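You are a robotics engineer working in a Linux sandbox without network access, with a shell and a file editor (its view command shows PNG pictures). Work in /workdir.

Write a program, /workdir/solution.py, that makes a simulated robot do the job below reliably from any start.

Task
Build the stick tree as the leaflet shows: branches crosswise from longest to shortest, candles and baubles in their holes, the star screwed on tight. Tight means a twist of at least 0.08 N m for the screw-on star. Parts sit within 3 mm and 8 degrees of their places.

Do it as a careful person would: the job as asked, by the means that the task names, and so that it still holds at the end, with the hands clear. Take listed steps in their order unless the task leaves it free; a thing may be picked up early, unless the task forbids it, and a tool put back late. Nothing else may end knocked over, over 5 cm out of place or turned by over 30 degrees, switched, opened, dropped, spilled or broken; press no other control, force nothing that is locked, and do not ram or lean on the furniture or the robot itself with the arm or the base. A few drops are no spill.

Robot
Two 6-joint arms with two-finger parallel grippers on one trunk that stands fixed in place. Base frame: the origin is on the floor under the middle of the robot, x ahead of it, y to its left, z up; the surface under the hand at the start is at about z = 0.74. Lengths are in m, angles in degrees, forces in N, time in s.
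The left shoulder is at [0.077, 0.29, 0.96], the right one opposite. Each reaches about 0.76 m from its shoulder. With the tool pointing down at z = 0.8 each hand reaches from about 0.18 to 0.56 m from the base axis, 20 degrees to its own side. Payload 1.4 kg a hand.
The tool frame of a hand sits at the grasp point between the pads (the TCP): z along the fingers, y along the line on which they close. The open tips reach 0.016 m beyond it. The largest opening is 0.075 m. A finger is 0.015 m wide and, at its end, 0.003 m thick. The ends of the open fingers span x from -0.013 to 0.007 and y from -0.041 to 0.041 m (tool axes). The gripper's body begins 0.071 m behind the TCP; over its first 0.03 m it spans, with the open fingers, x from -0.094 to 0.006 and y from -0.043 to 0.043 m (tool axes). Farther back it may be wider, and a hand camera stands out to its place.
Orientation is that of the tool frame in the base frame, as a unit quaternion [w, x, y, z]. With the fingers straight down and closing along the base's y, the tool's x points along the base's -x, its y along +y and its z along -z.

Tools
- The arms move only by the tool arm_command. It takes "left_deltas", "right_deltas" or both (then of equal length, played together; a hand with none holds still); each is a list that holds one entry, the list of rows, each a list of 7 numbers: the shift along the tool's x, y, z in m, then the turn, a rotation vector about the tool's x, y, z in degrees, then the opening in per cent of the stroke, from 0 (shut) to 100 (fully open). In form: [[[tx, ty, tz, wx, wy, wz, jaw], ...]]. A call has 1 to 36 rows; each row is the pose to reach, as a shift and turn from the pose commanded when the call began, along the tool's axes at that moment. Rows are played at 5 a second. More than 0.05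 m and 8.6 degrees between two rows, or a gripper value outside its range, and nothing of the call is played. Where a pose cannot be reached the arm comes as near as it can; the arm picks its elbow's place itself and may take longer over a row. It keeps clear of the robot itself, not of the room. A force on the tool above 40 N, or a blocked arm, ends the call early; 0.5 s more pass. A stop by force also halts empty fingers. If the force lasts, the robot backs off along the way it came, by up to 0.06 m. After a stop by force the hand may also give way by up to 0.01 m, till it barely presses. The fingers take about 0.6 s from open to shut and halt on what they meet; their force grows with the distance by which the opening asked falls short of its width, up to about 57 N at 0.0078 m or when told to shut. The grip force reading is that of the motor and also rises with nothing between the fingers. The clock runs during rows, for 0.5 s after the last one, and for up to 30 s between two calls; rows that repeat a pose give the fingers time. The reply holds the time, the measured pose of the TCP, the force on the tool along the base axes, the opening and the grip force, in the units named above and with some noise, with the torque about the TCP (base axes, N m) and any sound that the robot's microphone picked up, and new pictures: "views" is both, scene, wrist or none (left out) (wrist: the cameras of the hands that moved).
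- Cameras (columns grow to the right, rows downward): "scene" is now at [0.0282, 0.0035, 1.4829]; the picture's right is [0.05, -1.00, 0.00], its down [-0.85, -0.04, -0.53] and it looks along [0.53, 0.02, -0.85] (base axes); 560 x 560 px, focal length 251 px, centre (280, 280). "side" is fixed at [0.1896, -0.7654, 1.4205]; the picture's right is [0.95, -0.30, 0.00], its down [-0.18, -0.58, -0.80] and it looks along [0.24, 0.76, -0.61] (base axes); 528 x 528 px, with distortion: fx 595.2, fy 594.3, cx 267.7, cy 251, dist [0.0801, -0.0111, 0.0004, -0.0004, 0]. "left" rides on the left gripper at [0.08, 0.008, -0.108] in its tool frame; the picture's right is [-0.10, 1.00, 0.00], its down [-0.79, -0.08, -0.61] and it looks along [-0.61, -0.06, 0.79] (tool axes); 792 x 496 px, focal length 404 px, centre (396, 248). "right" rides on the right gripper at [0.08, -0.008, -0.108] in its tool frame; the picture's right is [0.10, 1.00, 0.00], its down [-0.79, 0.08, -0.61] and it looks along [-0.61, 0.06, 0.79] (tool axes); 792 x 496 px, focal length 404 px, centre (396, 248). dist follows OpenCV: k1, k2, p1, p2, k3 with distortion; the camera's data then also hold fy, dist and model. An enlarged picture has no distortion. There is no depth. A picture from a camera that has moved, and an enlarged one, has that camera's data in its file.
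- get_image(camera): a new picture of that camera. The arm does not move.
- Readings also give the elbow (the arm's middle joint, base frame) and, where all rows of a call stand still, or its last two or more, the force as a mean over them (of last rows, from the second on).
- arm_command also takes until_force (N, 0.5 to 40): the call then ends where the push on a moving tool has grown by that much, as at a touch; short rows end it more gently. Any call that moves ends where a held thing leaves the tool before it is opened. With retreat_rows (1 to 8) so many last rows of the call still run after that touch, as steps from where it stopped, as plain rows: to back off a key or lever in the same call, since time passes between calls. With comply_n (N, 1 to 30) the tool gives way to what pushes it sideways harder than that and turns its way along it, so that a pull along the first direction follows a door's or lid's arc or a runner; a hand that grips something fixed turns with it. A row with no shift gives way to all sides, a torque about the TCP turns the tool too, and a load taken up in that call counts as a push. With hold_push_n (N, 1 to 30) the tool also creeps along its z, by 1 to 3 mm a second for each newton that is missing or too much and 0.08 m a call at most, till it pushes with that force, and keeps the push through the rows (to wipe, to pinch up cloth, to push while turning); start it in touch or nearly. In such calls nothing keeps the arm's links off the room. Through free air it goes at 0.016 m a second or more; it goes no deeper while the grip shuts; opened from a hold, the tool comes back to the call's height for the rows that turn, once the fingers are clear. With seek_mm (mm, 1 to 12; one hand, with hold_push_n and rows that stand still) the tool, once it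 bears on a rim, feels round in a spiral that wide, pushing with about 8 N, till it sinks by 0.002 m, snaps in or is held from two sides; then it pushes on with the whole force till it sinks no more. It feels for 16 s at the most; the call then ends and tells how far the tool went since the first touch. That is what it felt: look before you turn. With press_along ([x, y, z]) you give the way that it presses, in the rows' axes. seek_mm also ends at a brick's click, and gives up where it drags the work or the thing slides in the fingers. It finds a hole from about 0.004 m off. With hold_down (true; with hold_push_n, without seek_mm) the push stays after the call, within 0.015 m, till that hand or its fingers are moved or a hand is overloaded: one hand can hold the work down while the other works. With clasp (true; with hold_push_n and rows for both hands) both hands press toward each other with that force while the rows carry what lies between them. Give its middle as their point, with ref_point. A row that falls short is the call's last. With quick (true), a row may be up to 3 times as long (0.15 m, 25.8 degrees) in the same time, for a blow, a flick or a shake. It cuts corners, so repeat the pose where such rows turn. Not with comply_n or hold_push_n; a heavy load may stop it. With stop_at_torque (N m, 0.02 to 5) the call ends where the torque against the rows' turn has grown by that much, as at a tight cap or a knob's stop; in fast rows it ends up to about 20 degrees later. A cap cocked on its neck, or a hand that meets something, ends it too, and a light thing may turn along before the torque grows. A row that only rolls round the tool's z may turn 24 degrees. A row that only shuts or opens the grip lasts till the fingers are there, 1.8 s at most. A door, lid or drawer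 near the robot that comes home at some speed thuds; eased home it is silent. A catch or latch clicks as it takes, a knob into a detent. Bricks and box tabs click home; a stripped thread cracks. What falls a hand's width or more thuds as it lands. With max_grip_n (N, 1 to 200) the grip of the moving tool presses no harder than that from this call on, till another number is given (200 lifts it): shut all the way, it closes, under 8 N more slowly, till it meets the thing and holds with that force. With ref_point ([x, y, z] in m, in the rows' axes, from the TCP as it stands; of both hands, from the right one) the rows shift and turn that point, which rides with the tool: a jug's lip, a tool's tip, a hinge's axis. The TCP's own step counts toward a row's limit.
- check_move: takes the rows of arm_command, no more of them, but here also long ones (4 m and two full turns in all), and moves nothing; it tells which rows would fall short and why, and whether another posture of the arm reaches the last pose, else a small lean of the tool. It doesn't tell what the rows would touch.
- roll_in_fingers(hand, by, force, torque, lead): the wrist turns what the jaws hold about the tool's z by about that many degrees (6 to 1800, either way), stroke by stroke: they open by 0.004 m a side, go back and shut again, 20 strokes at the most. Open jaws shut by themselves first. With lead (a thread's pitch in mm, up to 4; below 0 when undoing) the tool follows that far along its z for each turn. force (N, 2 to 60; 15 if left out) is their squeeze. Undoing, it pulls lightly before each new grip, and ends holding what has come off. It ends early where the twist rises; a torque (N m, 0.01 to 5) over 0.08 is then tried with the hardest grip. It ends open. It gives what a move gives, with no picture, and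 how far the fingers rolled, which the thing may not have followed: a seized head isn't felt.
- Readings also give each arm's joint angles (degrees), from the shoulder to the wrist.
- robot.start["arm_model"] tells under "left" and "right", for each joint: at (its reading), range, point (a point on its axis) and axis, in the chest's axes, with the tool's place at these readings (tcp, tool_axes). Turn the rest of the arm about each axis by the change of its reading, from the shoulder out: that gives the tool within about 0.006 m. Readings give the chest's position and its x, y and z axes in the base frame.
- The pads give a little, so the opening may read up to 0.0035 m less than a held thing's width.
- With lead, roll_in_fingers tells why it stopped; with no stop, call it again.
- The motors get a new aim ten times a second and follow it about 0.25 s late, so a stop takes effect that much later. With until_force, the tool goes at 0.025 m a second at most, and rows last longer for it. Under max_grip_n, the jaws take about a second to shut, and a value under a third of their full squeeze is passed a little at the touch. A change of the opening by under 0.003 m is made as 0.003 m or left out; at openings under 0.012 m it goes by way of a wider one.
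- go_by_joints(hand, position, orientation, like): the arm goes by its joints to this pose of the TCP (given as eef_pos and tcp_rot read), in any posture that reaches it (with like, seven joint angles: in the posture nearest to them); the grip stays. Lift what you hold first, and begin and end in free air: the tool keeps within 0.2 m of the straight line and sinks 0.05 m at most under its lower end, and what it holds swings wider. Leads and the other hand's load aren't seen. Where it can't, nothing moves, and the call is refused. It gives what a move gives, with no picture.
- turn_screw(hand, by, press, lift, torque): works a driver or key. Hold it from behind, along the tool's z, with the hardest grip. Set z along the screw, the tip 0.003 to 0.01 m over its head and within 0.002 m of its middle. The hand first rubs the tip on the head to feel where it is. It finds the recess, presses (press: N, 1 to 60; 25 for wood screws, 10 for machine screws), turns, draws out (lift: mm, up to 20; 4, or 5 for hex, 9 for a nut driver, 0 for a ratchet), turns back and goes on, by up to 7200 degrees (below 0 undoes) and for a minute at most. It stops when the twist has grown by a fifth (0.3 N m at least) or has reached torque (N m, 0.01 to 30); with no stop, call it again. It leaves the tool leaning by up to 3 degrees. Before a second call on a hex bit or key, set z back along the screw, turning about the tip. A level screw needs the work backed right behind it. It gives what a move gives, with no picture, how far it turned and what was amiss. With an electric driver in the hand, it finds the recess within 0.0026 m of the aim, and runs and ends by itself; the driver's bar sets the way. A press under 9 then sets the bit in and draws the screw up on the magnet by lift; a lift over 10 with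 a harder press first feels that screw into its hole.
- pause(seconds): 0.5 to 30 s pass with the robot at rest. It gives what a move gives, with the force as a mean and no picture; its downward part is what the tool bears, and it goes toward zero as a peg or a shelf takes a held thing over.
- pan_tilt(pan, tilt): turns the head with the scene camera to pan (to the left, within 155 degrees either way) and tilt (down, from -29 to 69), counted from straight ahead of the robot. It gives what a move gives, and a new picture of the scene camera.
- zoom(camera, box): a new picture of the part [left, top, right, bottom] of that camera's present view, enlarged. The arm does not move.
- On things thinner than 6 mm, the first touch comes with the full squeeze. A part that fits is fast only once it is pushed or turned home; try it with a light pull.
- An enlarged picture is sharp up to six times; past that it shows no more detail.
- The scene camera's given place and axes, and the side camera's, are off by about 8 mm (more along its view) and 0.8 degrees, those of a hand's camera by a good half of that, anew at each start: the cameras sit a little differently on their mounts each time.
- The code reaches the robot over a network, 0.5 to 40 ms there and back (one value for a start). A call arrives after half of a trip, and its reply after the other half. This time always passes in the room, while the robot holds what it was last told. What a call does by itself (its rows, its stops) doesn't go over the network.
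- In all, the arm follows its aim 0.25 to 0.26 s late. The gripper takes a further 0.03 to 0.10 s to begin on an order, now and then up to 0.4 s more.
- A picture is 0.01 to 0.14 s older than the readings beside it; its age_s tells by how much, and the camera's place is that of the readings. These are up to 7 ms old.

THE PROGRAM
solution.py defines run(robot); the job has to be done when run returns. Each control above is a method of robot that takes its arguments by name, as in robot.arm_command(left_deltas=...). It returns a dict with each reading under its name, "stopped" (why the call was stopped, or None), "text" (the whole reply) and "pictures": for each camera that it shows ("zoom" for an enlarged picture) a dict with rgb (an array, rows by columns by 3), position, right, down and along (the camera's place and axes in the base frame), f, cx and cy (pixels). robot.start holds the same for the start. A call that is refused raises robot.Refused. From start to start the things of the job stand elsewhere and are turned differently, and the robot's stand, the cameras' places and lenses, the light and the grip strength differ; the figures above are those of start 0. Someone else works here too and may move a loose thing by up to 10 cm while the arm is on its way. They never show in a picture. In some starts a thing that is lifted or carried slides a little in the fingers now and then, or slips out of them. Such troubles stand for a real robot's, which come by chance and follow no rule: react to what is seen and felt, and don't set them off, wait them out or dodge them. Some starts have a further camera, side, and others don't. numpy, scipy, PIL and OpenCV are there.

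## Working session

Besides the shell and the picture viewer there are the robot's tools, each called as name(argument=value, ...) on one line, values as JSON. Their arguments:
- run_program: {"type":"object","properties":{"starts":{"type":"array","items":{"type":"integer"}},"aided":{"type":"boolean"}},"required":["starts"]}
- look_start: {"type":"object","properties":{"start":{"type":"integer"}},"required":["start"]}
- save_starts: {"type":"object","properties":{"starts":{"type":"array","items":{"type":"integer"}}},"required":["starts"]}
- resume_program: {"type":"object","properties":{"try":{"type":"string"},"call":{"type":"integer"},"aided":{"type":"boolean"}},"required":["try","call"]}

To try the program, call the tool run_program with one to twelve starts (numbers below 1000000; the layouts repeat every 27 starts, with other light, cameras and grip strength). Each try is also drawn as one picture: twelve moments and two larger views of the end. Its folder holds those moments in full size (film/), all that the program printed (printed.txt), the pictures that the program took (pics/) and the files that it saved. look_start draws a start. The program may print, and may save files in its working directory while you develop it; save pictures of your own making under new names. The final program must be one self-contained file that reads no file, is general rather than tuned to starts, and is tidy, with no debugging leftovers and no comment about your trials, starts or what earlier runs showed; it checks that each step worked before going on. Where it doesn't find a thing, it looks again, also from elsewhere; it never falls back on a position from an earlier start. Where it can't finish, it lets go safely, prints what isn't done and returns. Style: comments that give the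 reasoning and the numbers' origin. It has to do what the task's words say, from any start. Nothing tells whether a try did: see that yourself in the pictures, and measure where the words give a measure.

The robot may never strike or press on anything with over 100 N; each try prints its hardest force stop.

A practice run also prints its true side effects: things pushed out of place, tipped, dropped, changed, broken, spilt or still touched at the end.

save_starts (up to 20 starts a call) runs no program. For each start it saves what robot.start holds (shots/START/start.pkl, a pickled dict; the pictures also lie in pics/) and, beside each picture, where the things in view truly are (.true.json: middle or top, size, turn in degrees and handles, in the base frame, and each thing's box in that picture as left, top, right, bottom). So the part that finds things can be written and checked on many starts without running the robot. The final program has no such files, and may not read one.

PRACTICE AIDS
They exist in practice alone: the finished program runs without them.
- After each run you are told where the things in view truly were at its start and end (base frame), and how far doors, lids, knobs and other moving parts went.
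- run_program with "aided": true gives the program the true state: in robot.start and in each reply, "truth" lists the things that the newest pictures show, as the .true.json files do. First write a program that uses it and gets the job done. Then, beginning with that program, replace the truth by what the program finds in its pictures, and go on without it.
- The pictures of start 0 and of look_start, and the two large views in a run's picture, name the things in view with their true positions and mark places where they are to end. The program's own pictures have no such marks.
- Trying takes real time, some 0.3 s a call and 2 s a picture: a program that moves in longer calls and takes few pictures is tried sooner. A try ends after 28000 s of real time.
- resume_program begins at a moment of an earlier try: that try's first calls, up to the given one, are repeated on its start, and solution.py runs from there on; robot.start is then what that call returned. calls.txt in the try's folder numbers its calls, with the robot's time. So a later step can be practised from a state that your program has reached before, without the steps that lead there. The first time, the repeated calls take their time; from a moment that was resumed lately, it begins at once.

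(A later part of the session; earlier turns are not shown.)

```bash
cd /workdir && cat src/survey.py
```

```text
# ---------------------------------------------------------------- finding the parts

BOARD_TOP = 0.749  # the task gives the table at 0.74; the arms' calibration takes up any difference


def stitched(pictures):
    """Enlarged pictures from one camera as one picture, blended where they overlap."""
    f = pictures[0]["f"]
    spans = np.array([[-p["cx"], -p["cy"], p["rgb"].shape[1] - p["cx"], p["rgb"].shape[0] - p["cy"]]
                      for p in pictures]) * [[f / p["f"]] for p in pictures]
    corner = spans[:, :2].min(0)
    size = tuple(int(v) for v in spans[:, 2:].max(0) - corner)
    total = np.zeros((size[1], size[0], 4), np.float32)
    for picture, span in zip(pictures, spans):
        ramps = [np.minimum(np.arange(1, n + 1), np.arange(n, 0, -1)) for n in picture["rgb"].shape[:2]]
        weight = np.outer(*ramps).astype(np.float32)[..., None]
        k = f / picture["f"]
        move = np.column_stack([k * np.eye(2), span[:2] - corner + (k - 1) / 2])
        total += cv2.warpAffine(np.dstack([picture["rgb"] * weight, weight]), move, size)
    rgb = np.rint(total[..., :3] / np.maximum(total[..., 3:], 1e-6)).astype(np.uint8)
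    return dict(pictures[0], rgb=rgb, cx=-corner[0], cy=-corner[1])


def patches(mask, least):
    """The pixels (column, row) of each connected patch with at least so many, largest first."""
    count, labels, stats, _ = cv2.connectedComponentsWithStats(mask.astype(np.uint8))
    found = []
    for i in sorted(range(1, count), key=lambda i: -stats[i, 4]):
        x, y, w, h, area = stats[i]
        if area >= least:
            found.append(np.argwhere(labels[y:y + h, x:x + w] == i)[:, ::-1] + (x, y))
    return found


def silhouettes(view, things, grow=0):
    """The pixels that the things cover."""
    mask = np.zeros(view.rgb.shape[:2], np.uint8)
    for thing in things:
        for corners in thing.shape.corners:
            uv, depth = view.project(apply(thing.T, corners))
            if depth.min() > 0.02:
                cv2.fillConvexPoly(mask, cv2.convexHull(np.rint(uv).astype(np.int32)), 1)
    return cv2.dilate(mask, np.ones((2 * grow + 1,) * 2, np.uint8)) > 0


def agreement(traces):
    """The share of all the traces' points that lie on a clear colour step."""
    weights = [t.weight.sum() for t in traces]
    return float(np.dot(weights, [t.agreement() for t in traces]) / max(sum(weights), 8))


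# How a bauble may rest. For each tilt: the step between the headings to try, the height of its ball, and a start in
# votes, since most baubles stand (on the board or the table) and a shadow may pass for a stem.
POSTURES = {0: (360, BALL_CENTRE, 4.5), 35: (20, 0.0195, 1), 55: (15, 0.015, 0), 75: (12, BALL_RADIUS, 0),
            112: (15, 0.009, -4), 158: (45, 0.009, -7)}


def showed(thing):
    """Whether the last look showed a part where it is thought to be. A bauble has few points, and gleams."""
    return thing.score > (0.55 if thing.name == "bauble" else 0.65)


def undecided(thing):
    """Whether the views so far leave it open if a bauble stands or lies. One clear view gives some 30 votes."""
    most = max(thing.votes.values(), default=0)
    return thing.found_from is not None and len({(tilt > 0, floor) for (tilt, _, floor), votes in thing.votes.items() if votes > most - 20}) != 1


def fills(others, thing):
    """Whether one of the other parts already fills this one's middle."""
    return bool(others) and Solids(others).gap(specks(apply(thing.T, thing.shape.bounds[0]))) < 0.001


def stands_out(view, tone, by):
    """Where a tone (0-255) is greater than in the 12 cm round about."""
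    tone, half = np.clip(tone, 0, 255).astype(np.uint8), view.pixels(0.06, view.camera.p * (1, 1, 0) + BOARD_TOP * UP)
    return tone > cv2.medianBlur(tone, 2 * min(half, 120) + 1) + float(by)


def best_fit(views, guesses, others, search, keep=3):
    """The guess that suits the views best once it is fitted, with its agreement."""
    if len(guesses) > keep:
        def promise(guess):
            traces = [Trace(view, guess, others, max(4, view.pixels(search / 2, guess.p)), 5) for view in views]
            return sum(t.weight.sum() * t.best_shift(1)[1] for t in traces if t.n) / max(8, sum(t.weight.sum() for t in traces))
        guesses = sorted(guesses, key=promise, reverse=True)[:keep]
    scores = []
    for guess in guesses:
        before, pairs = guess.T, [(view, guess) for view in views]
        scores.append(agreement(fit(pairs, others, search, (3, 2, 1.2), 5)) - 0.006 * surprise(guess, before))
    return guesses[int(np.argmax(scores))], max(scores)


def red_squares(view, near):
    """The foot's poses on the red patches of its plate's size, the nearest to a point first."""
    found, red = [], (paint_match(view.soft, "red") > 0.5).astype(np.uint8)
    # A bauble may seem joined to the plate: rub out what is under 24 mm wide at the table's distance.
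    brush = np.ones((round(0.024 / 0.85 * view.f) | 1,) * 2, np.uint8)
    for pixels in patches(red, 100) + patches(cv2.morphologyEx(red, cv2.MORPH_OPEN, brush), 100):
        (x, y), sides, angle = cv2.minAreaRect(view.on_level(pixels, BOARD_TOP + 0.018)[:, :2].astype(np.float32))
        misfit = abs(np.array(sides) - 0.118).max()
        if misfit < 0.025:
            found.append((math.dist((x, y), near[:2]) + 3 * misfit, pose(rot_z(wrap(angle, 90)), (x, y, BOARD_TOP))))
    return [T for _, T in sorted(found, key=lambda f: f[0])]


def find_leaflet(view, frame):
    """The leaflet, at the pose behind the board where its outline is whitest inside against outside."""
    corners = leaflet_card(np.eye(4)).shape.corners[0][:4]
    rim = np.vstack([np.linspace(a, b, 12)[1:-1] for a, b in zip(corners, np.roll(corners, -1, 0))])
    inward = 0.04 * (corners.mean(0) - rim)
    places = np.array([(x, y, -BOARD_HEIGHT) for x in np.arange(0.15, 0.38, 0.005) for y in np.arange(-0.3, 0.4, 0.007)])
    found = []
    for yaw in np.arange(-30, 31, 1.5):
        points = apply(frame, places[:, None, None] + np.stack([rim + inward, rim - inward], 1) @ rot_z(yaw).T)
        white = view.colours(view.project(points)[0]) @ (-1, 0, 2)
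        merit = np.tanh((white[..., 0] - white[..., 1]) / 60).sum(1)
        found.append((merit.max(), pose(rot_z(yaw), places[merit.argmax()])))
    return leaflet_card(frame @ max(found, key=lambda f: f[0])[1])


class Bench:
    """All that is known of the table: what is fixed, the loose parts and the parts that are built in."""

    def __init__(self, frame):
        self.frame = frame
        self.fixed = fixtures(frame)
        self.room = [surroundings(frame), robot_stand()]
        self.foot = part("foot", frame.copy(), None)
        self.loose, self.built, self.phantoms = [], [], []  # phantoms looked like parts, but not from close by
        # With their margin, ways through free air keep over the height of a lying part, in case one is not known.
        self.carpet = Thing(Shape().box((1.2, 3.0), -0.3, 0.014, (0.385, 0)), frame)

    def things(self, but=()):
        return [t for t in self.fixed + [self.foot] + self.built + self.loose if not any(t is b for b in but)]

    def crown(self):
        """The room that the finished tree's branches take, down to the board."""
        s = Shape().box((BRANCH_WIDTH, BRANCH_LENGTHS[0]), 0, 0.1).box((BRANCH_LENGTHS[1], BRANCH_WIDTH), 0, 0.1)
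        return Thing(s, self.foot.T)

    def floor(self, p):
        """The height of the board or table under a point."""
        x, y, _ = apply(inv(self.frame), p)
        return BOARD_TOP if -0.170 < x < 0.149 and abs(y) < 0.4 else BOARD_TOP - BOARD_HEIGHT

    def tops(self):
        """The heights of all that a part may have dropped onto, from the top down, and a test for such a place."""
        things = [self.room[0], self.foot] + self.fixed[1:] + [t for t in self.built if t.name.startswith("branch")]
        heights = [-BOARD_HEIGHT, 0, RACK_HEIGHT, PLATE_HEIGHT] + [SOCKET_TOP + (i + 1) * BRANCH_HEIGHT for i in range(len(things) - 5)]
        solids = Solids(things)
        return [BOARD_TOP + h for h in heights[::-1]], lambda p, top: 0 < solids.gap(specks((*p[:2], top + 0.005))) < 0.008

    def on_floor(self, view, uv, height):
        """Where a sight line is `height` above the first top that it meets."""
        tops, bears = self.tops()
        return view.on_level(uv, next((top for top in tops if bears(view.on_level(uv, top + 0.008), top)), tops[-1]) + height)

    def keep_up(self, thing):
        """A view from afar may put a part some millimetres into the board or the table."""
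        points = apply(thing.T, np.vstack(thing.shape.corners))
        depth = -Solids(self.fixed[3:4] + self.room[:1]).gap(specks(points))
        thing.T = shifted(thing.T, max(0, depth - 0.0005) * UP)

    def on_table(self, p):
        x, y, _ = apply(inv(self.frame), p)
        return -0.26 < x < 0.45 and abs(y) < 0.58

    def rack_holes(self):
        """Each hole's rack, and the pose of an ornament in it."""
        return [(rack, rack.T @ pose(None, (0, y, RACK_HEIGHT - STEM_LENGTH)))
                for rack in self.fixed if rack.name == "rack" for y in RACK_HOLES]

    def unexplained(self, view, mask, least, covers, grounds=("board",)):
        """Patches in a mask, of at least `least` square metres, that no known thing but the `grounds` accounts for."""
        found = []
        for pixels in patches(mask & ~silhouettes(view, [t for t in self.things() if not t.name.startswith(grounds)], 2), 12):
            p = self.on_floor(view, pixels.mean(0), 0.01)
            area = len(pixels) * (np.linalg.norm(p - view.camera.p) / view.f) ** 2
            ahead = (p - view.camera.p) @ view.camera.T[:3, 2] > 0
            if ahead and area > least and self.on_table(p) and not hidden(view.camera.p, p[None], covers, 0)[0]:
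                found.append((pixels, area))
        return found

    def branch_guesses(self, view, names, covers):
        """For each square hole in green, and each green patch, the branches that could lie there."""
        for pixels, _ in self.unexplained(view, paint_match(view.soft, "green") > 0.5, 4e-4, covers):
            mask = np.zeros(view.rgb.shape[:2], np.uint8)
            mask[pixels[:, 1], pixels[:, 0]] = 1
            filled = np.zeros_like(mask)
            cv2.drawContours(filled, cv2.findContours(mask, cv2.RETR_EXTERNAL, cv2.CHAIN_APPROX_SIMPLE)[0], -1, 1, -1)
            scale = view.f / np.linalg.norm(view.on_level(pixels.mean(0), BOARD_TOP) - view.camera.p)
            dark = (filled > 0) & (view.soft[..., 1] < 0.5 * np.percentile(view.soft[mask > 0, 1], 70))
            holes = [h.mean(0) for h in patches(dark, 6e-5 * scale ** 2) if np.ptp(h, axis=0).max() < 0.024 * scale]
            for seed, height in [(h, BRANCH_HEIGHT) for h in holes] + [(pixels.mean(0), 0.013)]:
                # Its heading is the one along which a strip stays green farthest to both sides.
                p = view.on_level(seed, BOARD_TOP + height)
                yaws, steps = np.radians(np.arange(0, 180, 1.5)), np.arange(-0.14, 0.1401, 0.002)
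                along = np.column_stack([np.cos(yaws), np.sin(yaws), 0 * yaws])[:, None, None]
                strip = p + along * steps[:, None, None] + np.cross(UP, along) * np.array([-0.009, 0.009])[:, None]
                uv = np.clip(np.rint(view.project(strip)[0]).astype(int), 0, view.size - 1)
                green = filled[uv[..., 1], uv[..., 0]].all(2)
                reach = np.array([side[:, len(steps) // 2:].cumprod(1).sum(1) for side in (green, green[:, ::-1])])
                best = np.flatnonzero(reach.sum(0) >= reach.sum(0).max() - 2)
                yaw = np.degrees(np.angle(np.exp(2j * yaws[best]).sum()) / 2)
                lengths = 0.004 * reach[:, best].max(1) - 0.006
                rolls = (0,) if height == BRANCH_HEIGHT else (0, np.pi / 2)
                yield [part(name, pose(rot_z(yaw) @ rot([roll, 0, 0]), (*p[:2], BOARD_TOP + 0.009)))
                       for name in names for roll in rolls if abs(SHAPES[name].length - lengths).min() < 0.02]

    def postures(self, bauble):
        """Baubles whose ball is on the sight line along which this one's was found, by tilt, heading and floor.
        One stands on its stem, leans its ball on something, or lies with the stem any way round: on the floor,
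        or in the air, as the ball is not quite round."""
        eye, ball, props = bauble.found_from, apply(bauble.T, BALL_CENTRE * UP), Solids(self.things([bauble]))
        found, near, (tops, bears) = {}, 0.003 * np.array([(1, 1, 0), (-1, -1, 0)]), self.tops()
        for (tilt, (step, height, _)), floor in itertools.product(POSTURES.items(), tops):
            p = eye + (ball - eye) * (floor + height - eye[2]) / (ball[2] - eye[2])
            leans = 0 < tilt < 75
            if props.gap(specks(p)) < BALL_RADIUS + 0.003 if leans else any(bears(at, floor) for at in p + near):
                for yaw in range(0, 360, step):
                    T = pose(rot_z(yaw) @ rot([0, np.radians(tilt), 0]), p) @ pose(None, -BALL_CENTRE * UP)
                    if not leans or any(bears(at, floor) for at in T[:3, 3] + near):
                        found[tilt, yaw, floor] = part("bauble", T, FOUND_LYING if tilt else FOUND_STANDING)
        return found

    def weigh_postures(self, view, bauble, covers):
        """One view may show neither a bauble's thin stem nor how high its ball is, so the views vote on its posture."""
        guesses, others = self.postures(bauble), self.things([bauble]) + covers
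        millimetre, votes = 0.001 * view.f / np.linalg.norm(bauble.p - view.camera.p), {}
        for key, guess in guesses.items():
            trace = Trace(view, guess, others, 3 + int(3 * millimetre), 2 * millimetre)
            # Stray edges give a share of about 0.2.
            votes[key] = trace.n and (trace.best_shift(1 + int(millimetre))[1] - 0.2) * trace.weight.sum()
        if max(votes.values(), default=0) > 3:
            bauble.votes = {key: 0.9 * bauble.votes.get(key, 0) + votes[key] + POSTURES[key[0]][2] - 4 * (key[2] > BOARD_TOP)
                            for key in guesses}
            best = guesses[max(votes, key=bauble.votes.get)]
            if best.T[:3, 2] @ bauble.T[:3, 2] < 0.95 or gap(best.T, bauble.T)[0] > 0.006:
                bauble.score = agreement(fit([(view, best)], others, 0.003, (2, 1.2), 4))
                bauble.T, bauble.doubt = best.T, afresh(best)

    def guesses(self, view, kind, names, covers):
        """Groups of poses, each group for one place where a part of this kind may be."""
        yellow = view.soft[..., :2].min(2) - view.soft[..., 2]
        if kind in ORNAMENTS:
            yield from ([part(kind, T, SEATED)] for _, T in self.rack_holes())
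        if kind == "branch":
            yield from self.branch_guesses(view, names, covers)
        elif kind == "rod":
            yield [part(kind, self.fixed[0].T.copy(), SEATED)]
        elif kind == "lying rod":
            for mask in stands_out(view, yellow, 12), stands_out(view, 255 - view.soft[..., 1], 25):  # its top, and its shade
                for pixels, _ in self.unexplained(view, mask, 6e-4, covers):
                    points = view.on_level(pixels, self.on_floor(view, pixels.mean(0), ROD_WIDTH / 2)[2])
                    _, spread, axes = np.linalg.svd(np.cov(points.T))
                    if 0.03 ** 2 < spread[0] < 0.08 ** 2 and spread[1] < 0.01 ** 2:
                        yield [part("rod", pose(rot_z(heading(along)) @ LYING, points.mean(0) - back * along))
                               for along in (axes[0], -axes[0]) for back in np.arange(0.06, 0.15, 0.008)]
        elif kind == "lying candle":
            grey = 255 * view.soft.min(2) / (view.soft.max(2) + 20)
            for pixels, area in self.unexplained(view, stands_out(view, grey, 30), 1.5e-4, covers, ("board", "branch", "foot", "rack")):
                p, turns = self.on_floor(view, pixels.mean(0), CANDLE_WIDTH / 2), [rot_z(yaw) @ LYING for yaw in range(0, 360, 10)]
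                if area < 9e-4:
                    yield [part("candle", pose(R, p - 0.031 * R[:, 2])) for R in turns]
        elif kind == "bauble":
            # The brown of the racks may pass for a dull red.
            red = (paint_match(view.soft, "red") > 0.5) & (~silhouettes(view, self.fixed[:3], 2) | (view.soft[..., 0] > 2 * view.soft[..., 1] + 30))
            for pixels, area in self.unexplained(view, red, 0.4e-4, covers, ("board", "branch", "rack", "holder")):
                if area < 6e-4:
                    bauble = part("bauble", pose(None, self.on_floor(view, pixels.mean(0), BALL_CENTRE) - BALL_CENTRE * UP))
                    fit([(view, bauble)], self.things() + covers, 0.007, (2, 1.2), 4)
                    bauble.found_from = view.camera.p
                    self.weigh_postures(view, bauble, covers)
                    yield [bauble]
        elif kind == "star":
            # In bright light the star is as pale as the wood, but always yellower than what is round it.
            for pixels, area in self.unexplained(view, stands_out(view, yellow, 22), 4e-4, covers):
                p = self.on_floor(view, pixels.mean(0), 0.010) - 0.004 * UP
                turns = [rot_z(yaw) @ LYING @ rot_z(90) for yaw in range(0, 360, 12)]
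                if area < 25e-4:
                    yield [part(kind, pose(R, p - 0.032 * R[:, 2])) for R in turns]

    def find_tree(self, view, covers, least=0.002):
        """Follow the foot, with all that is built on it, if it has gone farther than `least`. Returns the fit's score."""
        tries = []
        for search, turn in ((0.004, 0), (0.004, -8), (0.03, 0), (0.03, -25), (0.03, 25), (0.11, 0)):
            move = turned(np.eye(4), np.radians(turn) * UP, self.foot.p)
            foot = part("foot", move @ self.foot.T, ((search, search, 0.0001), (0.02, 0.02, 5)))
            riders = [Thing(t.shape, move @ t.T, carrier=foot) for t in self.built]
            tries.append((agreement(fit([(view, foot)], riders + self.fixed + covers, search, (5, 3, 2, 1.2), 5)), foot.T))
            if tries[-1][0] > 0.7:
                break
        score, T = max(tries, key=lambda t: t[0])
        far, turn = gap(T, self.foot.T)
        if score > 0.45 and max(far, turn / 1000) > least:  # a degree moves its edges by a millimetre
            for thing in self.built:
                thing.T, thing.doubt = T @ inv(self.foot.T) @ thing.T, TOUCHED
            self.foot.T, self.foot.doubt = T, SLID
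        return score

    def look_over(self, view, wanted, covers):
        """Bring the parts up to date from a view. `wanted` names all that should lie about."""
        self.find_tree(view, covers)
        for thing in list(self.loose):
            trace, = fit([(view, thing.copy(NUDGED))], self.things([thing]) + covers, 0, (1.5,), 5)
            gone = trace.n > 0.4 * trace.expected > 0 and trace.agreement() < (0.45 if thing.name == "bauble" else 0.7)
            if gone or fills([t for t in self.loose if t.name == thing.name and t is not thing], thing):  # or known twice
                self.loose.remove(thing)
        self.find_parts(view, wanted, covers, 0.45)

    def find_parts(self, view, wanted, covers, least):
        """Add those of the wanted parts that a view shows with a score of at least `least`."""
        for kind in ("branch", "star", "rod", "candle", "bauble", "lying rod", "lying candle"):
            for _ in range(2):  # a part that lies against another shows better once that one is known
                missing = [name for name in self.missing(wanted) if name.startswith(kind.split()[-1])]
                groups = self.guesses(view, kind, sorted(set(missing)), covers) if missing else ()
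                found = [best_fit([view], group, self.things() + covers, 0.004, 4) for group in groups if group]
                for thing, score in sorted(found, key=lambda f: self.doubted(f[0]) - f[1]):
                    enough = 0.8 if self.doubted(thing) else 0.7 if "lying" in kind else least
                    if score > enough and thing.name in missing and not fills(self.loose + self.built, thing):
                        thing.score = score
                        self.keep_up(thing)
                        self.loose.append(thing)
                        missing.remove(thing.name)

    def find_again(self, view, thing, covers):
        """Take a loose part to where a view shows one of its name, if it does."""
        wanted = [t.name for t in self.loose]
        self.loose.remove(thing)
        self.find_parts(view, wanted, covers, 0.65)
        if not self.missing(wanted):
            vars(thing).update(vars(self.loose.pop()))
        self.loose.append(thing)

    def doubted(self, thing):
        return any(t.name == thing.name and gap(t.T, thing.T)[0] < 0.03 for t in self.phantoms)

    def missing(self, wanted):
        return list((Counter(wanted) - Counter(t.name for t in self.loose)).elements())
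```

```bash
cd /workdir && cat lc.py; cat mont.py; ls runs/038_start120/pics | grep png | awk -F_ '{print $1+0, $2}' | sort -n | tail -70 | tr '\n' ' '; tail -3 runs/038_start120/calls.txt | cut -c1-200; wc -l runs/038_start120/calls.txt
```

```text
"""lc.py RUN x,y,z half scale cols n...  crops round a world point from every view of the looks ending at calls n (or a-b range)"""
from dv import *
load_src('head','kin','shapes','fit','parts','body','survey',g=globals())
def look_pictures(L,i):
    rec=L[i][2]; out=[]
    for name,pts,T in rec['views']:
        if name in HANDS: p=[e for e in L[:i] if name in (e[3].get('pictures') or {})][-1][3]['pictures'][name]; p=dict(p,rgb=p['rgb'])
        else:
            Z=[]
            for e in L[:i][::-1]:
                if e[1]=='zoom': Z.insert(0,dict(e[3]['pictures']['zoom'],rgb=e[3]['pictures']['zoom']['rgb']))
                elif Z: break
            p=stitched(Z)
        out.append((name,p,pts,T))
    return out,rec
def crops(run,P,half,scale,args):
    L=load_log(run); ims=[]
    for a in args:
        raw=a[0]=='r'; a=a.lstrip('r').split('-'); lo,hi=int(a[0]),int(a[-1])
        for i,e in enumerate(L):
            if e[1]=='note' and e[2]['tag']=='look' and lo<=e[0]<=hi:
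                V,rec=look_pictures(L,i)
                for name,p,pts,T in V:
                    v=View(p,Thing(None,T)); uv,d=v.project([P]); u0,v0=uv[0]
                    if d[0]<0 or not(0<u0<v.size[0] and 0<v0<v.size[1]): continue
                    h=half if half>1 else half*v.f/d[0]; k=scale if half>1 else scale/2/h; n=int(2*h*k) if half>1 else int(scale)
                    im=cv2.warpAffine(p['rgb'],np.array([[k,0,-(u0-h)*k],[0,k,-(v0-h)*k]]),(n,n),flags=cv2.INTER_CUBIC)
                    for u,w,g in [] if raw else pts: cv2.circle(im,(int((u-u0+h)*k*16),int((w-v0+h)*k*16)),16,(0,255,255) if g else (255,0,255),-1,cv2.LINE_AA,4)
                    cv2.putText(im,'%s %s'%(e[0],name),(4,16),0,0.5,(255,255,0),2); ims.append(im)
    return ims
if __name__=='__main__':
    sheet(crops(sys.argv[1],list(map(float,sys.argv[2].split(','))),float(sys.argv[3]),float(sys.argv[4]),sys.argv[6:]),cols=int(sys.argv[5]))
import sys
from PIL import Image, ImageDraw
def mont(files, out, cols=2, scale=1.0):
    ims=[Image.open(f).convert('RGB') for f in files]
    ims=[i.resize((int(i.width*scale),int(i.height*scale)),Image.LANCZOS) if scale!=1 else i for i in ims]
    w=max(i.width for i in ims); h=max(i.height for i in ims)
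    rows=(len(ims)+cols-1)//cols
    M=Image.new('RGB',(w*cols,h*rows))
    for k,(i,f) in enumerate(zip(ims,files)):
        d=ImageDraw.Draw(i); t='/'.join(f.split('/')[-3:]).replace('pics/','').replace('.png','')
        d.rectangle([0,0,6*len(t)+4,12],fill=(0,0,0)); d.text((2,0),t,fill=(255,255,0))
        M.paste(i,((k%cols)*w,(k//cols)*h))
    M.save(out)
if __name__=='__main__':
    mont(sys.argv[4:], sys.argv[1], int(sys.argv[2]), float(sys.argv[3]))
612 left.png 613 right.png 616 left.png 617 right.png 619 left.png 620 right.png 624 left.png 625 right.png 628 right.png 630 right.png 639 right.png 640 left.png 642 right.png 643 left.png 645 right.png 646 left.png 650 right.png 651 left.png 654 left.png 657 zoom.png 658 zoom.png 659 zoom.png 661 right.png 664 left.png 668 zoom.png 669 zoom.png 670 zoom.png 672 right.png 675 left.png 678 zoom.png 679 zoom.png 680 zoom.png 682 right.png 685 left.png 689 zoom.png 690 zoom.png 691 zoom.png 693 right.png 695 right.png 698 left.png 701 zoom.png 702 zoom.png 703 zoom.png 705 right.png 707 right.png 710 left.png 714 zoom.png 715 zoom.png 716 zoom.png 718 right.png 720 right.png 723 left.png 726 zoom.png 727 zoom.png 728 zoom.png 730 right.png 732 right.png 735 left.png 738 zoom.png 739 zoom.png 740 zoom.png 743 right.png 745 right.png 748 left.png 751 zoom.png 752 zoom.png 753 zoom.png 755 right.png 757 right.png 760 left.png 704 1289.0 s get_image
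705 1291.4 s arm_command
706 1297.3 s arm_command
706 runs/038_start120/calls.txt
```

```bash
cd /workdir && P=runs/038_start120/pics; python mont.py tmp/a.png 3 0.62 $P/661_right.png $P/672_right.png $P/682_right.png $P/693_right.png $P/695_right.png $P/698_left.png $P/705_right.png $P/707_right.png $P/710_left.png $P/664_left.png $P/654_left.png $P/675_left.png
```

```text
(no output)
```

View /workdir/tmp/a.png

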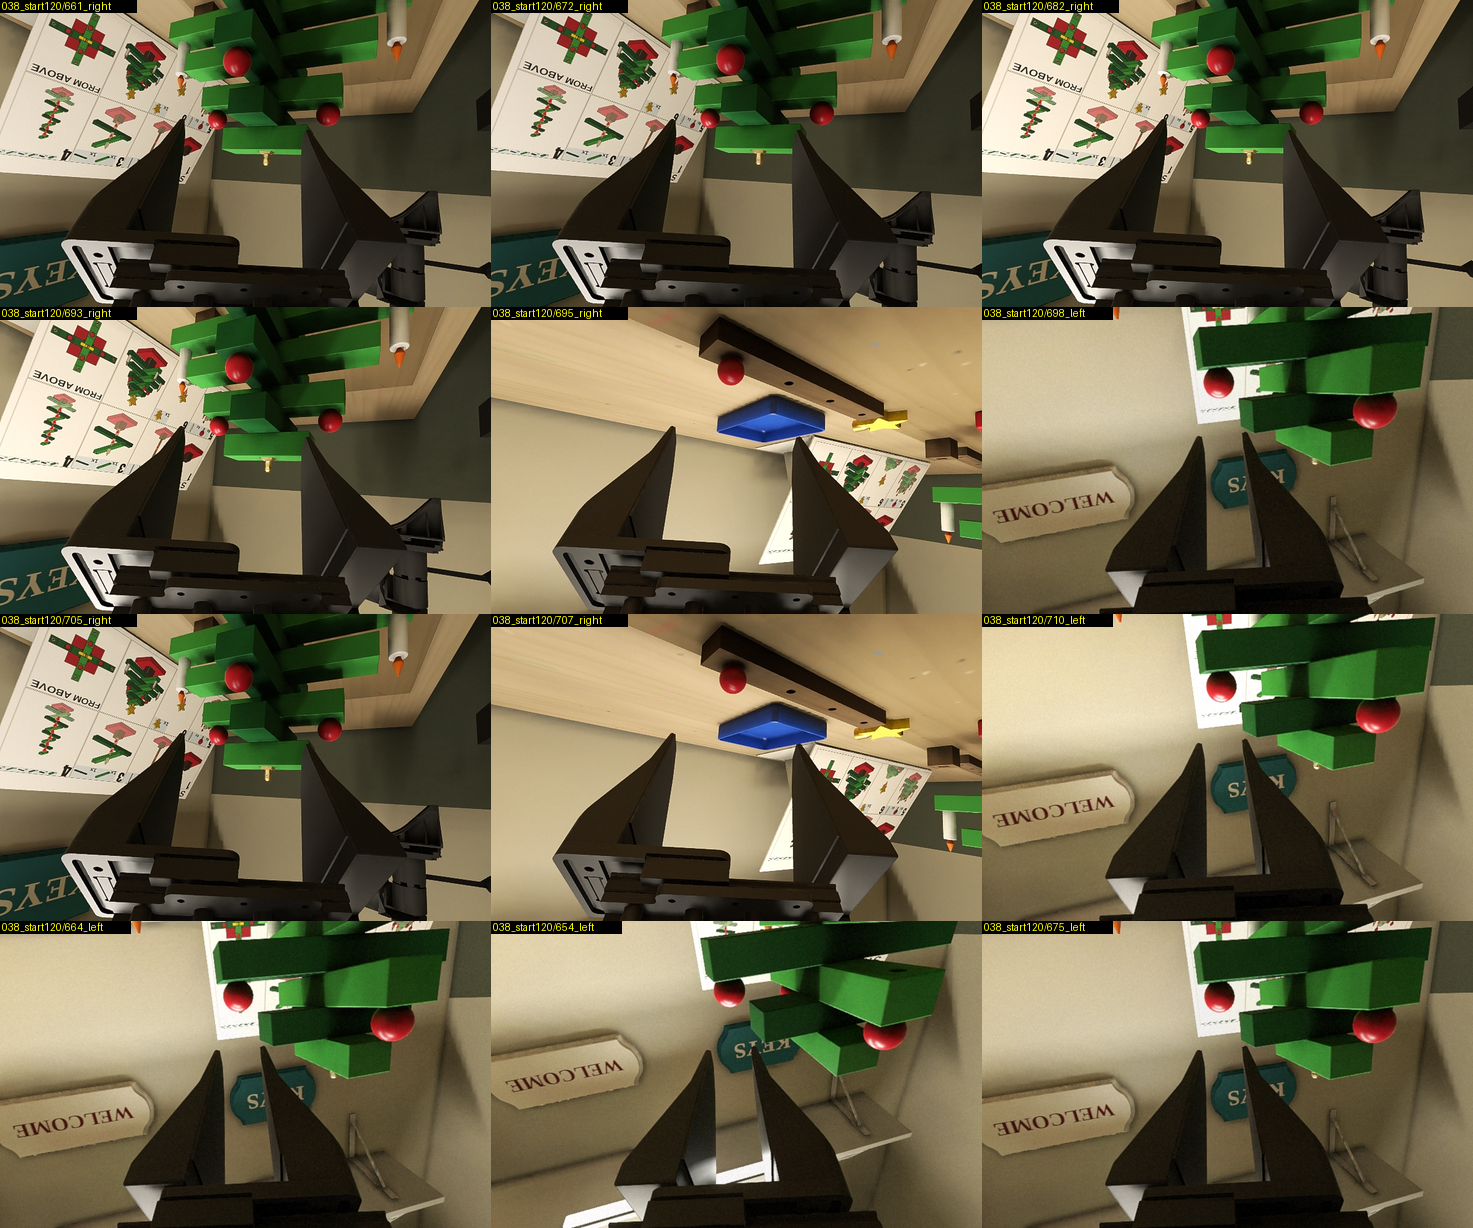

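```bash
cd /workdir && cat src/plan.py; sed -n '/def look/,/^    def [a-k]/p' src/rig.py
```

```text
# ---------------------------------------------------------------- choosing how to hold a part

STAND_OFF = 0.045  # a hand comes in and leaves over this length
PADS = np.array([0, 0, 0.008])  # the middle of the pads, in the tool's frame
MEASURED = 2.0  # a hold that has been measured may be this much tighter than one that is only planned


class Hold:
    """The tool's pose T in a part's frame: turned by R, with the part's point `at` at `contact` between the pads.
    Only a `steady` hold serves at a seat. Under the robot's stand the hand needs the share `leeway` of its usual room."""

    def __init__(self, R, at, contact, width, cost, steady=True, leeway=1.0):
        self.T, self.width, self.cost = pose(R, np.subtract(at, R @ contact)), width, cost
        self.steady, self.leeway = steady, leeway


def down_to(R, at, floor, up):
    """Where `at` lies between the pads when the fingertips are 3 mm above `floor`, measured along `up`."""
    lowest = (FINGER[:, :3] * (1, 0, 1) @ (R.T @ up) - FINGER[:, 3]).min()
    return R.T @ up * (np.dot(at, up) - floor - 0.003 + lowest)


def all_holds(name):
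    """The holds for a part. Fingers that lean by some 40 degrees reach both the table and the tree, and their
    camera sees the hole, so other leans cost more; those near 90 are for setting up a part that lies."""
    if name == "rod":
        for pitch, height in itertools.product((55, 65, 75, 85, 95, 110), (0.075, 0.1, 0.125)):
            for flip in (0, 180) if pitch > 80 else (0,):
                yield Hold(tool_axes(0, pitch) @ rot_z(flip), height * UP, (-0.002, 0, 0.004 if pitch < 70 else 0.011),
                           ROD_WIDTH, abs(pitch - 55) / 30 + 10 * height)
    elif name == "candle":
        for pitch, height in itertools.product((0, 15, 30, 40, 50, 56, 62, 70, 80, 90, 110), (0.036, 0.045)):
            for flip in (0, 180) if pitch > 80 else (0,):
                deep = 0.007 if pitch < 60 and height < 0.04 else 0.012
                yield Hold(tool_axes(0, pitch) @ rot_z(flip), height * UP, (-0.002, 0, deep),
                           CANDLE_WIDTH, (abs(pitch - 40) / 25) ** 1.5 + 100 * (height - 0.036))
        # One that lies awkwardly is taken with the fingertips' corners, or end to end, and laid down afresh.
        for lean, end in itertools.product((0, 20, 35, 50), (1, -1)):
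            yield Hold(tool_axes(0, 90 + end * lean) @ rot_z(90 - 90 * end), FLAME_TOP / 2 * UP, (0.0015, 0, 0.0137), CANDLE_WIDTH, 6)
        yield Hold(rot([np.pi / 2, 0, 0]), FLAME_TOP / 2 * UP, (0.0015, 0, 0.0127), FLAME_TOP, 9, False)
    elif name == "bauble":
        middle, width, corner = BALL_CENTRE * UP, 2 * BALL_RADIUS, (0.0005, 0, 0.012)
        for pitch, roll in itertools.product((-48, -30, -15, 0, 15, 30, 40, 50, 60, 70, 85, 100, 115, 128), (0, 20, -20, 40, -40)):
            cost = (abs(pitch - 40) / 35) ** 1.5 + abs(roll) / 15
            for flip in (0, 180) if 65 < pitch < 110 and not roll else (0,):
                yield Hold(tool_axes(0, pitch) @ rot_z(roll + flip), middle, (-0.0015, 0, 0.0105 if pitch < 55 else 0.0115), width, cost)
            if 15 < pitch < 70 and not roll:  # a ball that sits on a rack leaves room only for the fingertips' corners
                yield Hold(tool_axes(0, pitch), middle, corner, width, cost + 1)
            if pitch < 0 and abs(roll) < 30:  # under the robot's stand the pads reach just past its middle
                yield Hold(tool_axes(0, pitch) @ rot_z(roll), middle, (0.0045, 0, 0.0125), width, cost + 2)
        # Farther under it only one lean is left, with the gripper's body just over the board and its camera just off
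        # the stand. Both are some 4 mm slimmer there than their beads. That will do for moving the bauble away.
        for azimuth, x in itertools.product((0, 5, 10), (-0.001, 0, 0.001)):
            yield Hold(tool_axes(azimuth, -35), middle, (x, 0, 0.0135), width, 6, False, 0.3)
        # Behind the tree the hand has to lean out sideways. Up to 42 degrees the stem passes the lower fingertip.
        for pitch, roll in itertools.product((25, 33, 40), (60, -60, 75, -75, 90, -90)):
            yield Hold(tool_axes(0, pitch) @ rot_z(roll), middle, corner, width, 2.5)
    elif name == "star":
        # It is taken across two tips. Only the level pair serves on the tree; the others are for moving it.
        pitches = 30, 40, 50, 60, 70, 80, 90, 105, 120, 135, 143, 150
        for pitch, turn, flip in itertools.product(pitches, (0, 72, -72, 144, -144), (0, 180)):
            about = rot([0, np.radians(turn), 0])
            R = about @ tool_axes(90, pitch) @ rot_z(flip)
            at = STAR_CENTRE * UP + about[:, 2] * STAR_OUTER * math.sin(math.pi / 10)
            up = R.T @ (0, -1, 0)
            x = -0.002 - 0.005 * up[0]  # toward the fingertip's lower corner
            z = (down_to(R, at, -STAR_THICKNESS / 2, R @ up) @ up - x * up[0]) / up[2]
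            if z < 0.016:
                yield Hold(R, at, (x, 0, z), STAR_SPAN, abs(pitch - 70) / 30 + 2 * (turn != 0))
    else:
        # It is held off its middle, as the gripper's body has to pass the rod. It may lie on its side, or so
        # close to the board's edge that only its upper half can be taken.
        ways = ((0, BRANCH_WIDTH, BRANCH_HEIGHT / 2, 0), (0, BRANCH_WIDTH, BRANCH_HEIGHT / 2 - BOARD_HEIGHT + 0.001, 1.5),
                (90, BRANCH_HEIGHT, BRANCH_WIDTH / 2, 3), (-90, BRANCH_HEIGHT, BRANCH_WIDTH / 2, 3))
        offs = [off for off in (-0.06, -0.025, 0, 0.012, 0.022, 0.035, 0.05, 0.062, 0.075, 0.088) if abs(off) < SHAPES[name].length / 2 - 0.012]
        for pitch, off, (roll, width, down, cost) in itertools.product((-30, -15, 0, 15, 22, 28, 35, 42, 50), offs, ways):
            turn = rot([np.radians(roll), 0, 0])
            R, at = turn @ tool_axes(0, pitch), np.array([-off, 0, 0])
            contact = down_to(R, at, -down, turn[:, 2]) + R.T @ (0.006 * math.sin(np.radians(pitch)), 0, 0)
            yield Hold(R, at, contact, width, cost + abs(pitch - 38) / 30 + 15 * abs(off - 0.03))
        # Beside the robot's body the hand has to lean sideways. It then holds by the edges, which will do for
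        # moving the branch away. The fingertips reach `deep` beyond its top edge.
        leans = np.radians((8, -8, 15, -15, 22, -22, 28, -28))
        for pitch, off, lean, deep in itertools.product((0, 15, 30), offs[1:7], leans, (0.0055, 0.0085)):
            turn, s, c = rot([lean, 0, 0]), abs(math.sin(lean)), math.cos(lean)
            R, at, edge = turn @ tool_axes(0, pitch), np.array([-off, 0, 0]), (BRANCH_HEIGHT * c - BRANCH_WIDTH * s) / 2
            yield Hold(R, at, down_to(R, at, edge - deep - 0.003, turn[:, 2]), BRANCH_WIDTH * c + BRANCH_HEIGHT * s,
                       2 + 6 * s + 0.01 / deep + 30 * abs(off), False)


@lru_cache(maxsize=None)
def holds(name):
    """The holds in which the part stays clear of the gripper's body, cheapest first."""
    body = PALM["left"], FINGER[FINGER[:, 2] < -0.04] * (1, 0, 1, 1)
    solids = Solids([part(name, np.eye(4))])
    return sorted((h for h in all_holds(name) if solids.gap(moved_beads(h.T, np.vstack(body))) > 0.008),
                  key=lambda h: h.cost)


@lru_cache(maxsize=None)
def twins(name, seated=False):
    """The turns that leave a part as it is. A candle has so little room at its seat that it needs finer steps."""
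    step = {"rod": 90, "candle": 5 if seated else 15, "bauble": 15}.get(name, 180)
    return [pose(rot_z(a)) for a in range(0, 360, step)]


def way_out(tool):
    """Halfway between up and back along the fingers, and parallel to the pads."""
    way = UP - tool[:3, 2]
    return unit(way - tool[:3, 1] * (way @ tool[:3, 1]))


def stand_off(tool, length=STAND_OFF):
    return shifted(tool, length * way_out(tool))


class Reach:
    """An arm at a spot: the part's pose T, how far each finger stands off it when open, and what that costs."""

    def __init__(self, arm, hold, spot, T, play, cost):
        self.arm, self.hold, self.T, self.play, self.cost = arm, hold, T, play, cost
        self.lift, self.swing = spot.lift, spot.swing
        self.opening = min(FULL_OPENING, hold.width + 2 * max(play, 0.0018))  # the least step of the jaws is 3 mm

    def tools(self):
        """Poses that the tool passes through there."""
        tool = self.T @ self.hold.T
        return ([stand_off(tool)] + [shifted(tool, h * UP) for h in np.arange(0, self.lift + 0.03, 0.02)] +
                [self.T @ pose(rot_z(-a)) @ self.hold.T for a in range(15, self.swing + 1, 15)])


def tightness(solids, beads, tool):
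    """Below 1 where there is room: the fingertips need 1.3 mm, and what is farther from them more, up to 10 mm."""
    need = np.minimum(0.0008 + 0.035 * np.linalg.norm(beads[:, :3] - tool[:3, 3], axis=1), 0.01)
    return float((need / np.maximum(solids.gaps(beads), 1e-6)).max())


class Spot:
    """Where a hand is to take or leave a part: at one of `poses`, held `lift` higher on the way, and turned
    there clockwise by `swing` degrees."""

    def __init__(self, name, poses, lift, solids, seated=False, swing=0):
        self.name, self.lift, self.solids, self.seated, self.swing, self.known = name, lift, solids, seated, swing, {}
        self.poses = [(T @ turn, i) for i, T in enumerate(poses) for turn in twins(name, seated)
                      if not lift or solids["left"].gap(moved_beads(shifted(T @ turn, lift * UP), SHAPES[name].beads)) > 0.001]

    def reach(self, arm, hold):
        if (arm, hold) not in self.known:
            self.known[arm, hold] = self.cheapest(arm, hold)
        return self.known[arm, hold]

    def cheapest(self, arm, hold, tightest=1.0):
        """The best way for an arm to come here with a hold and to leave again, or None. Later poses cost more."""
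        options, solids, best = [], self.solids[arm.hand], None
        eye = arm.mount[:3, 3]
        # A stem within 30 degrees of the hand's line of sight is hidden by its ball, and can't be aimed.
        if self.seated and (not hold.steady or self.name == "bauble" and hold.T[2, :3] @ unit(eye - PADS) > 0.866):
            return None
        for T, rank in self.poses:
            tool = T @ hold.T
            qs = [arm.solve(tool) if tool[2, 2] < 0.2 else None]
            if arm.room(qs[0]) > 3:
                qs += [arm.solve(stand_off(tool)), arm.solve(shifted(tool, self.lift * UP))]
                qs += [arm.solve(T @ pose(rot_z(-a)) @ hold.T) for a in range(30, self.swing + 1, 30)]
                room = min(map(arm.room, qs))
                # With the elbow nearly straight or the wrist bent far to a side, small moves need large turns.
                if room > 3:
                    clumsy = (28 / elbow_bend(qs[0])) ** 2 + 0.3 / math.cos(max(abs(qs[0][4]), abs(qs[-1][4]))) ** 2
                    options.append((6 / room + 2 * max(0, 4 - room) + clumsy + 0.5 * rank, T, tool, qs))
        for cost, T, tool, qs in sorted(options, key=lambda o: o[0]):
            blind = solids.gap(specks(np.linspace(apply(tool, PADS), apply(stand_off(tool), eye), 16)[2:])) < 0.004
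            cost, whole = cost + 4 * blind, None
            leeway = hold.leeway if T[0, 3] < BODY_CORNER[0] + 0.045 else 1
            for play in (0.0006, 0.002, 0.004, 0.008):
                carried = hand_beads(arm.hand, min(FULL_OPENING, hold.width + 2 * play))
                tight = leeway * tightness(solids, moved_beads(tool, carried), tool)
                if tight > tightest or best and cost + 0.25 + 3 * max(tight, whole or 0) ** 2 > best.cost - 0.1:
                    break
                whole = whole or max(leeway * tightness(solids, arm.beads(q, carried), arm.tool(q))
                                     for q in qs + [(qs[0] + qs[1]) / 2, (qs[0] + qs[2]) / 2])
                total = cost + 0.002 / max(play, 0.001) + 3 * max(tight, whole) ** 2
                if whole < tightest and (best is None or total < best.cost):
                    best = Reach(arm, hold, self, T, play, total)
        return best


def best_move(arms, *spots, limit=20.0):
    """The cheapest arm and hold that serve at all the spots: its cost and a Reach for each spot, or None."""
    best = None
    for hold, arm in itertools.product(holds(spots[0].name), arms):
        cost, found = hold.cost, []
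        for spot in spots:
            # No spot costs less than 0.7, which saves trying most holds.
            reach = spot.reach(arm, hold) if cost + 0.7 * (len(spots) - len(found)) < limit else None
            if reach is None:
                break
            found.append(reach)
            cost += reach.cost
        if len(found) == len(spots) and cost < limit:
            best, limit = (cost, *found), cost
    return best
    def look(self, arms, head_at=None):
        """Fit all that the hands' cameras show, and the head's around `head_at`: the arms' models, the parts and
        what is held are brought up to date. Returns whether the pictures agreed well enough for that."""
        pictures = [self.hand_picture(arm) for arm in arms]
        for arm, picture in zip(arms, pictures):
            if arm.unsure > ROUGH:
                self.find_camera(arm, picture)
        cameras = {hand: arm.camera() for hand, arm in self.arms.items()}
        views = [View(picture, cameras[arm.hand]) for arm, picture in zip(arms, pictures)]
        if head_at is not None:
            views.append(self.head_view(head_at + 0.1 * np.array([(0, -1, 0.3), (0, 1, -1)])))
        self.views, holders = views, [arm for arm in self.arms.values() if arm.held]
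        covers = self.covers(cameras)
        for arm in holders:
            arm.held.T = self.find_held(arm, views, self.bench.things() + covers)
            arm.held.carrier, arm.held.doubt = cameras[arm.hand], in_axes(arm.tool()[:3, :3], GRIPPED)
        things = self.bench.things() + [arm.held for arm in holders]
        before = [t.T for t in things]
        pairs = [(view, t) for view in views for t in things if view.shows(t)]
        traces = fit(pairs, things + covers, None, (3, 1.8, 1.2))
        lost = [arm for arm, view in zip(arms, views)
                if agreement([t for t in traces if t.view is view]) < (0.7 if arm.unsure > ROUGH else 0.5)]
        for arm in lost:
            arm.doubt = arm.doubt + 0.01 * MODEL_DOUBT * (arm.unsure < 2 * ROUGH)
        trusted = not lost
        for thing, T in zip(things, before):
            own = [t for t in traces if t.thing is thing]
            thing.seen, thing.score = sum(t.n for t in own), agreement(own)
            if thing.carrier is None and thing.doubt is not None:
                if surprise(thing, T) > 25:
                    thing.score = 0.0
                if trusted and showed(thing):
                    thing.doubt = thing.covariance + doubt_matrix(FLAT_DRIFT if thing is self.bench.foot else DRIFT)
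                    self.bench.keep_up(thing)
                else:
                    thing.T = T
        for arm in holders:
            if arm.held.score > 0.4:
                arm.grip = arm.mount @ inv(cameras[arm.hand].T) @ arm.held.T
            arm.held.carrier = None
        for arm in arms if trusted else ():
            if hasattr(cameras[arm.hand], "covariance"):
                arm.learn(cameras[arm.hand])
        for view, thing in pairs if trusted else ():
            if thing.found_from is not None and (undecided(thing) or thing.score < 0.8) and gap(view.camera.T, thing.T)[0] < 0.4:
                self.bench.weigh_postures(view.fixed(), thing, covers + [arm.held for arm in holders])
        DEV.look(self, views, traces)
        return trusted
```

```bash
cd /workdir && grep -n -E "TROUBLE|shift|fetch|put down|endangered|carried" runs/040_start121/dev.txt | cut -c1-170 | head -60
```

```text
48:[48] endangered branch 8 [0.259 0.02  0.759] True
49:[48] shift branch 8 left [0.259 0.02  0.759] [0.36  0.222 0.759] 
66:[65] carried branch 8 score 0.97 slid 0.0007 0.3 cost 0.9 play 0.008 hands 2
67:[70] put down branch 8 score 1.00 off 0.0017 0.5 
68:[70] endangered branch 2 [ 0.445 -0.094  0.759] True
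69:[70] shift branch 2 right [ 0.445 -0.094  0.759] [ 0.458 -0.137  0.759] 
85:[86] carried branch 2 score 0.99 slid 0.0002 0.6 cost 1.0 play 0.008 hands 2
86:[91] put down branch 2 score 1.00 off 0.0015 0.6 
87:[91] endangered star [0.518 0.068 0.757] True
88:[91] shift star right [0.518 0.068 0.757] [0.278 0.327 0.757] 
104:[108] carried star score 0.81 slid 0.0017 1.0 cost 1.7 play 0.008 hands 2
105:[113] put down star score 0.95 off 0.0050 2.7 
106:[113] fetch rod 0 left cost 4.3 play 0.008 hold [-11.   0. 101.] [ 0.97  0.   -0.26]
121:[128] carried rod score 0.97 slid 0.0007 0.7 cost 1.6 play 0.008 hands 2
131:[141] shift branch 4 left [0.444 0.286 0.759] [0.389 0.349 0.759] 
146:[157] carried branch 4 score 0.97 slid 0.0006 0.3 cost 0.9 play 0.008 hands 2
147:[162] put down branch 4 score 1.00 off 0.0018 0.3 
148:[162] shift bauble left [0.381 0.304 0.749] [0.507 0.3   0.751] rack
164:[177] carried bauble score 0.95 slid 0.0007 0.4 cost 1.2 play 0.008 hands 2
180:[196] put down bauble score 0.95 off 0.0032 0.2 rack
181:[196] shift star left [0.278 0.329 0.758] [0.469 0.239 0.757] 
185:[199] TROUBLE the star is not where it was
188:[204] shift branch 4 left [0.39  0.349 0.76 ] [0.396 0.313 0.759] 
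202:[218] carried branch 4 score 0.99 slid 0.0013 0.4 cost 1.6 play 0.008 hands 2
203:[223] put down branch 4 score 0.97 off 0.0032 0.3 
204:[223] shift bauble left [0.508 0.299 0.751] [0.507 0.355 0.751] rack
218:[236] carried bauble score 0.97 slid 0.0012 1.0 cost 0.9 play 0.008 hands 2
244:[269] put down bauble score 0.95 off 0.0034 0.1 rack
245:[269] shift branch 4 left [0.397 0.312 0.759] [0.408 0.266 0.759] 
261:[285] carried branch 4 score 0.97 slid 0.0001 0.0 cost 1.8 play 0.008 hands 2
262:[290] put down branch 4 score 1.00 off 0.0031 0.2 
263:[290] shift bauble left [0.506 0.354 0.75 ] [0.507 0.3   0.751] rack
277:[303] carried bauble score 1.00 slid 0.0014 0.9 cost 0.9 play 0.008 hands 2
283:[313] put down bauble score 1.00 off 0.0034 0.2 rack
284:[313] shift branch 4 left [0.408 0.267 0.759] [0.394 0.318 0.759] 
299:[329] carried branch 4 score 0.98 slid 0.0002 1.1 cost 0.9 play 0.008 hands 2
300:[334] put down branch 4 score 1.00 off 0.0027 0.4 
301:[334] shift bauble left [0.507 0.3   0.751] [0.507 0.355 0.751] rack
316:[348] carried bauble score 0.97 slid 0.0009 0.9 cost 0.9 play 0.008 hands 2
327:[362] put down bauble score 0.94 off 0.0033 0.1 rack
328:[362] TROUBLE the branch 1 stays out of reach
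332:[369] shift branch 4 left [0.397 0.319 0.759] [0.392 0.305 0.759] 
346:[383] carried branch 4 score 0.99 slid 0.0016 1.1 cost 0.9 play 0.008 hands 2
347:[388] put down branch 4 score 1.00 off 0.0006 0.3 
348:[388] shift bauble left [0.506 0.355 0.751] [0.507 0.3   0.751] rack
364:[403] carried bauble score 0.94 slid 0.0018 1.1 cost 0.9 play 0.008 hands 2
381:[423] put down bauble score 1.00 off 0.0034 0.2 rack
382:[423] shift branch 4 left [0.391 0.304 0.759] [0.392 0.34  0.759] 
397:[438] carried branch 4 score 0.98 slid 0.0009 0.8 cost 0.9 play 0.008 hands 2
398:[443] put down branch 4 score 1.00 off 0.0028 0.4 
399:[443] shift bauble left [0.507 0.3   0.75 ] [0.507 0.355 0.751] rack
414:[458] carried bauble score 0.97 slid 0.0013 0.3 cost 0.9 play 0.008 hands 2
424:[471] put down bauble score 0.95 off 0.0033 0.2 rack
425:[471] shift branch 4 left [0.394 0.34  0.759] [0.392 0.333 0.759] 
440:[486] carried branch 4 score 0.98 slid 0.0005 0.3 cost 0.9 play 0.008 hands 2
441:[491] put down branch 4 score 1.00 off 0.0018 0.2 
442:[491] shift bauble left [0.506 0.355 0.75 ] [0.507 0.3   0.751] rack
457:[506] carried bauble score 0.89 slid 0.0015 0.4 cost 0.9 play 0.008 hands 2
470:[522] put down bauble score 0.95 off 0.0032 0.2 rack
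471:[522] TROUBLE the branch 1 stays out of reach
```

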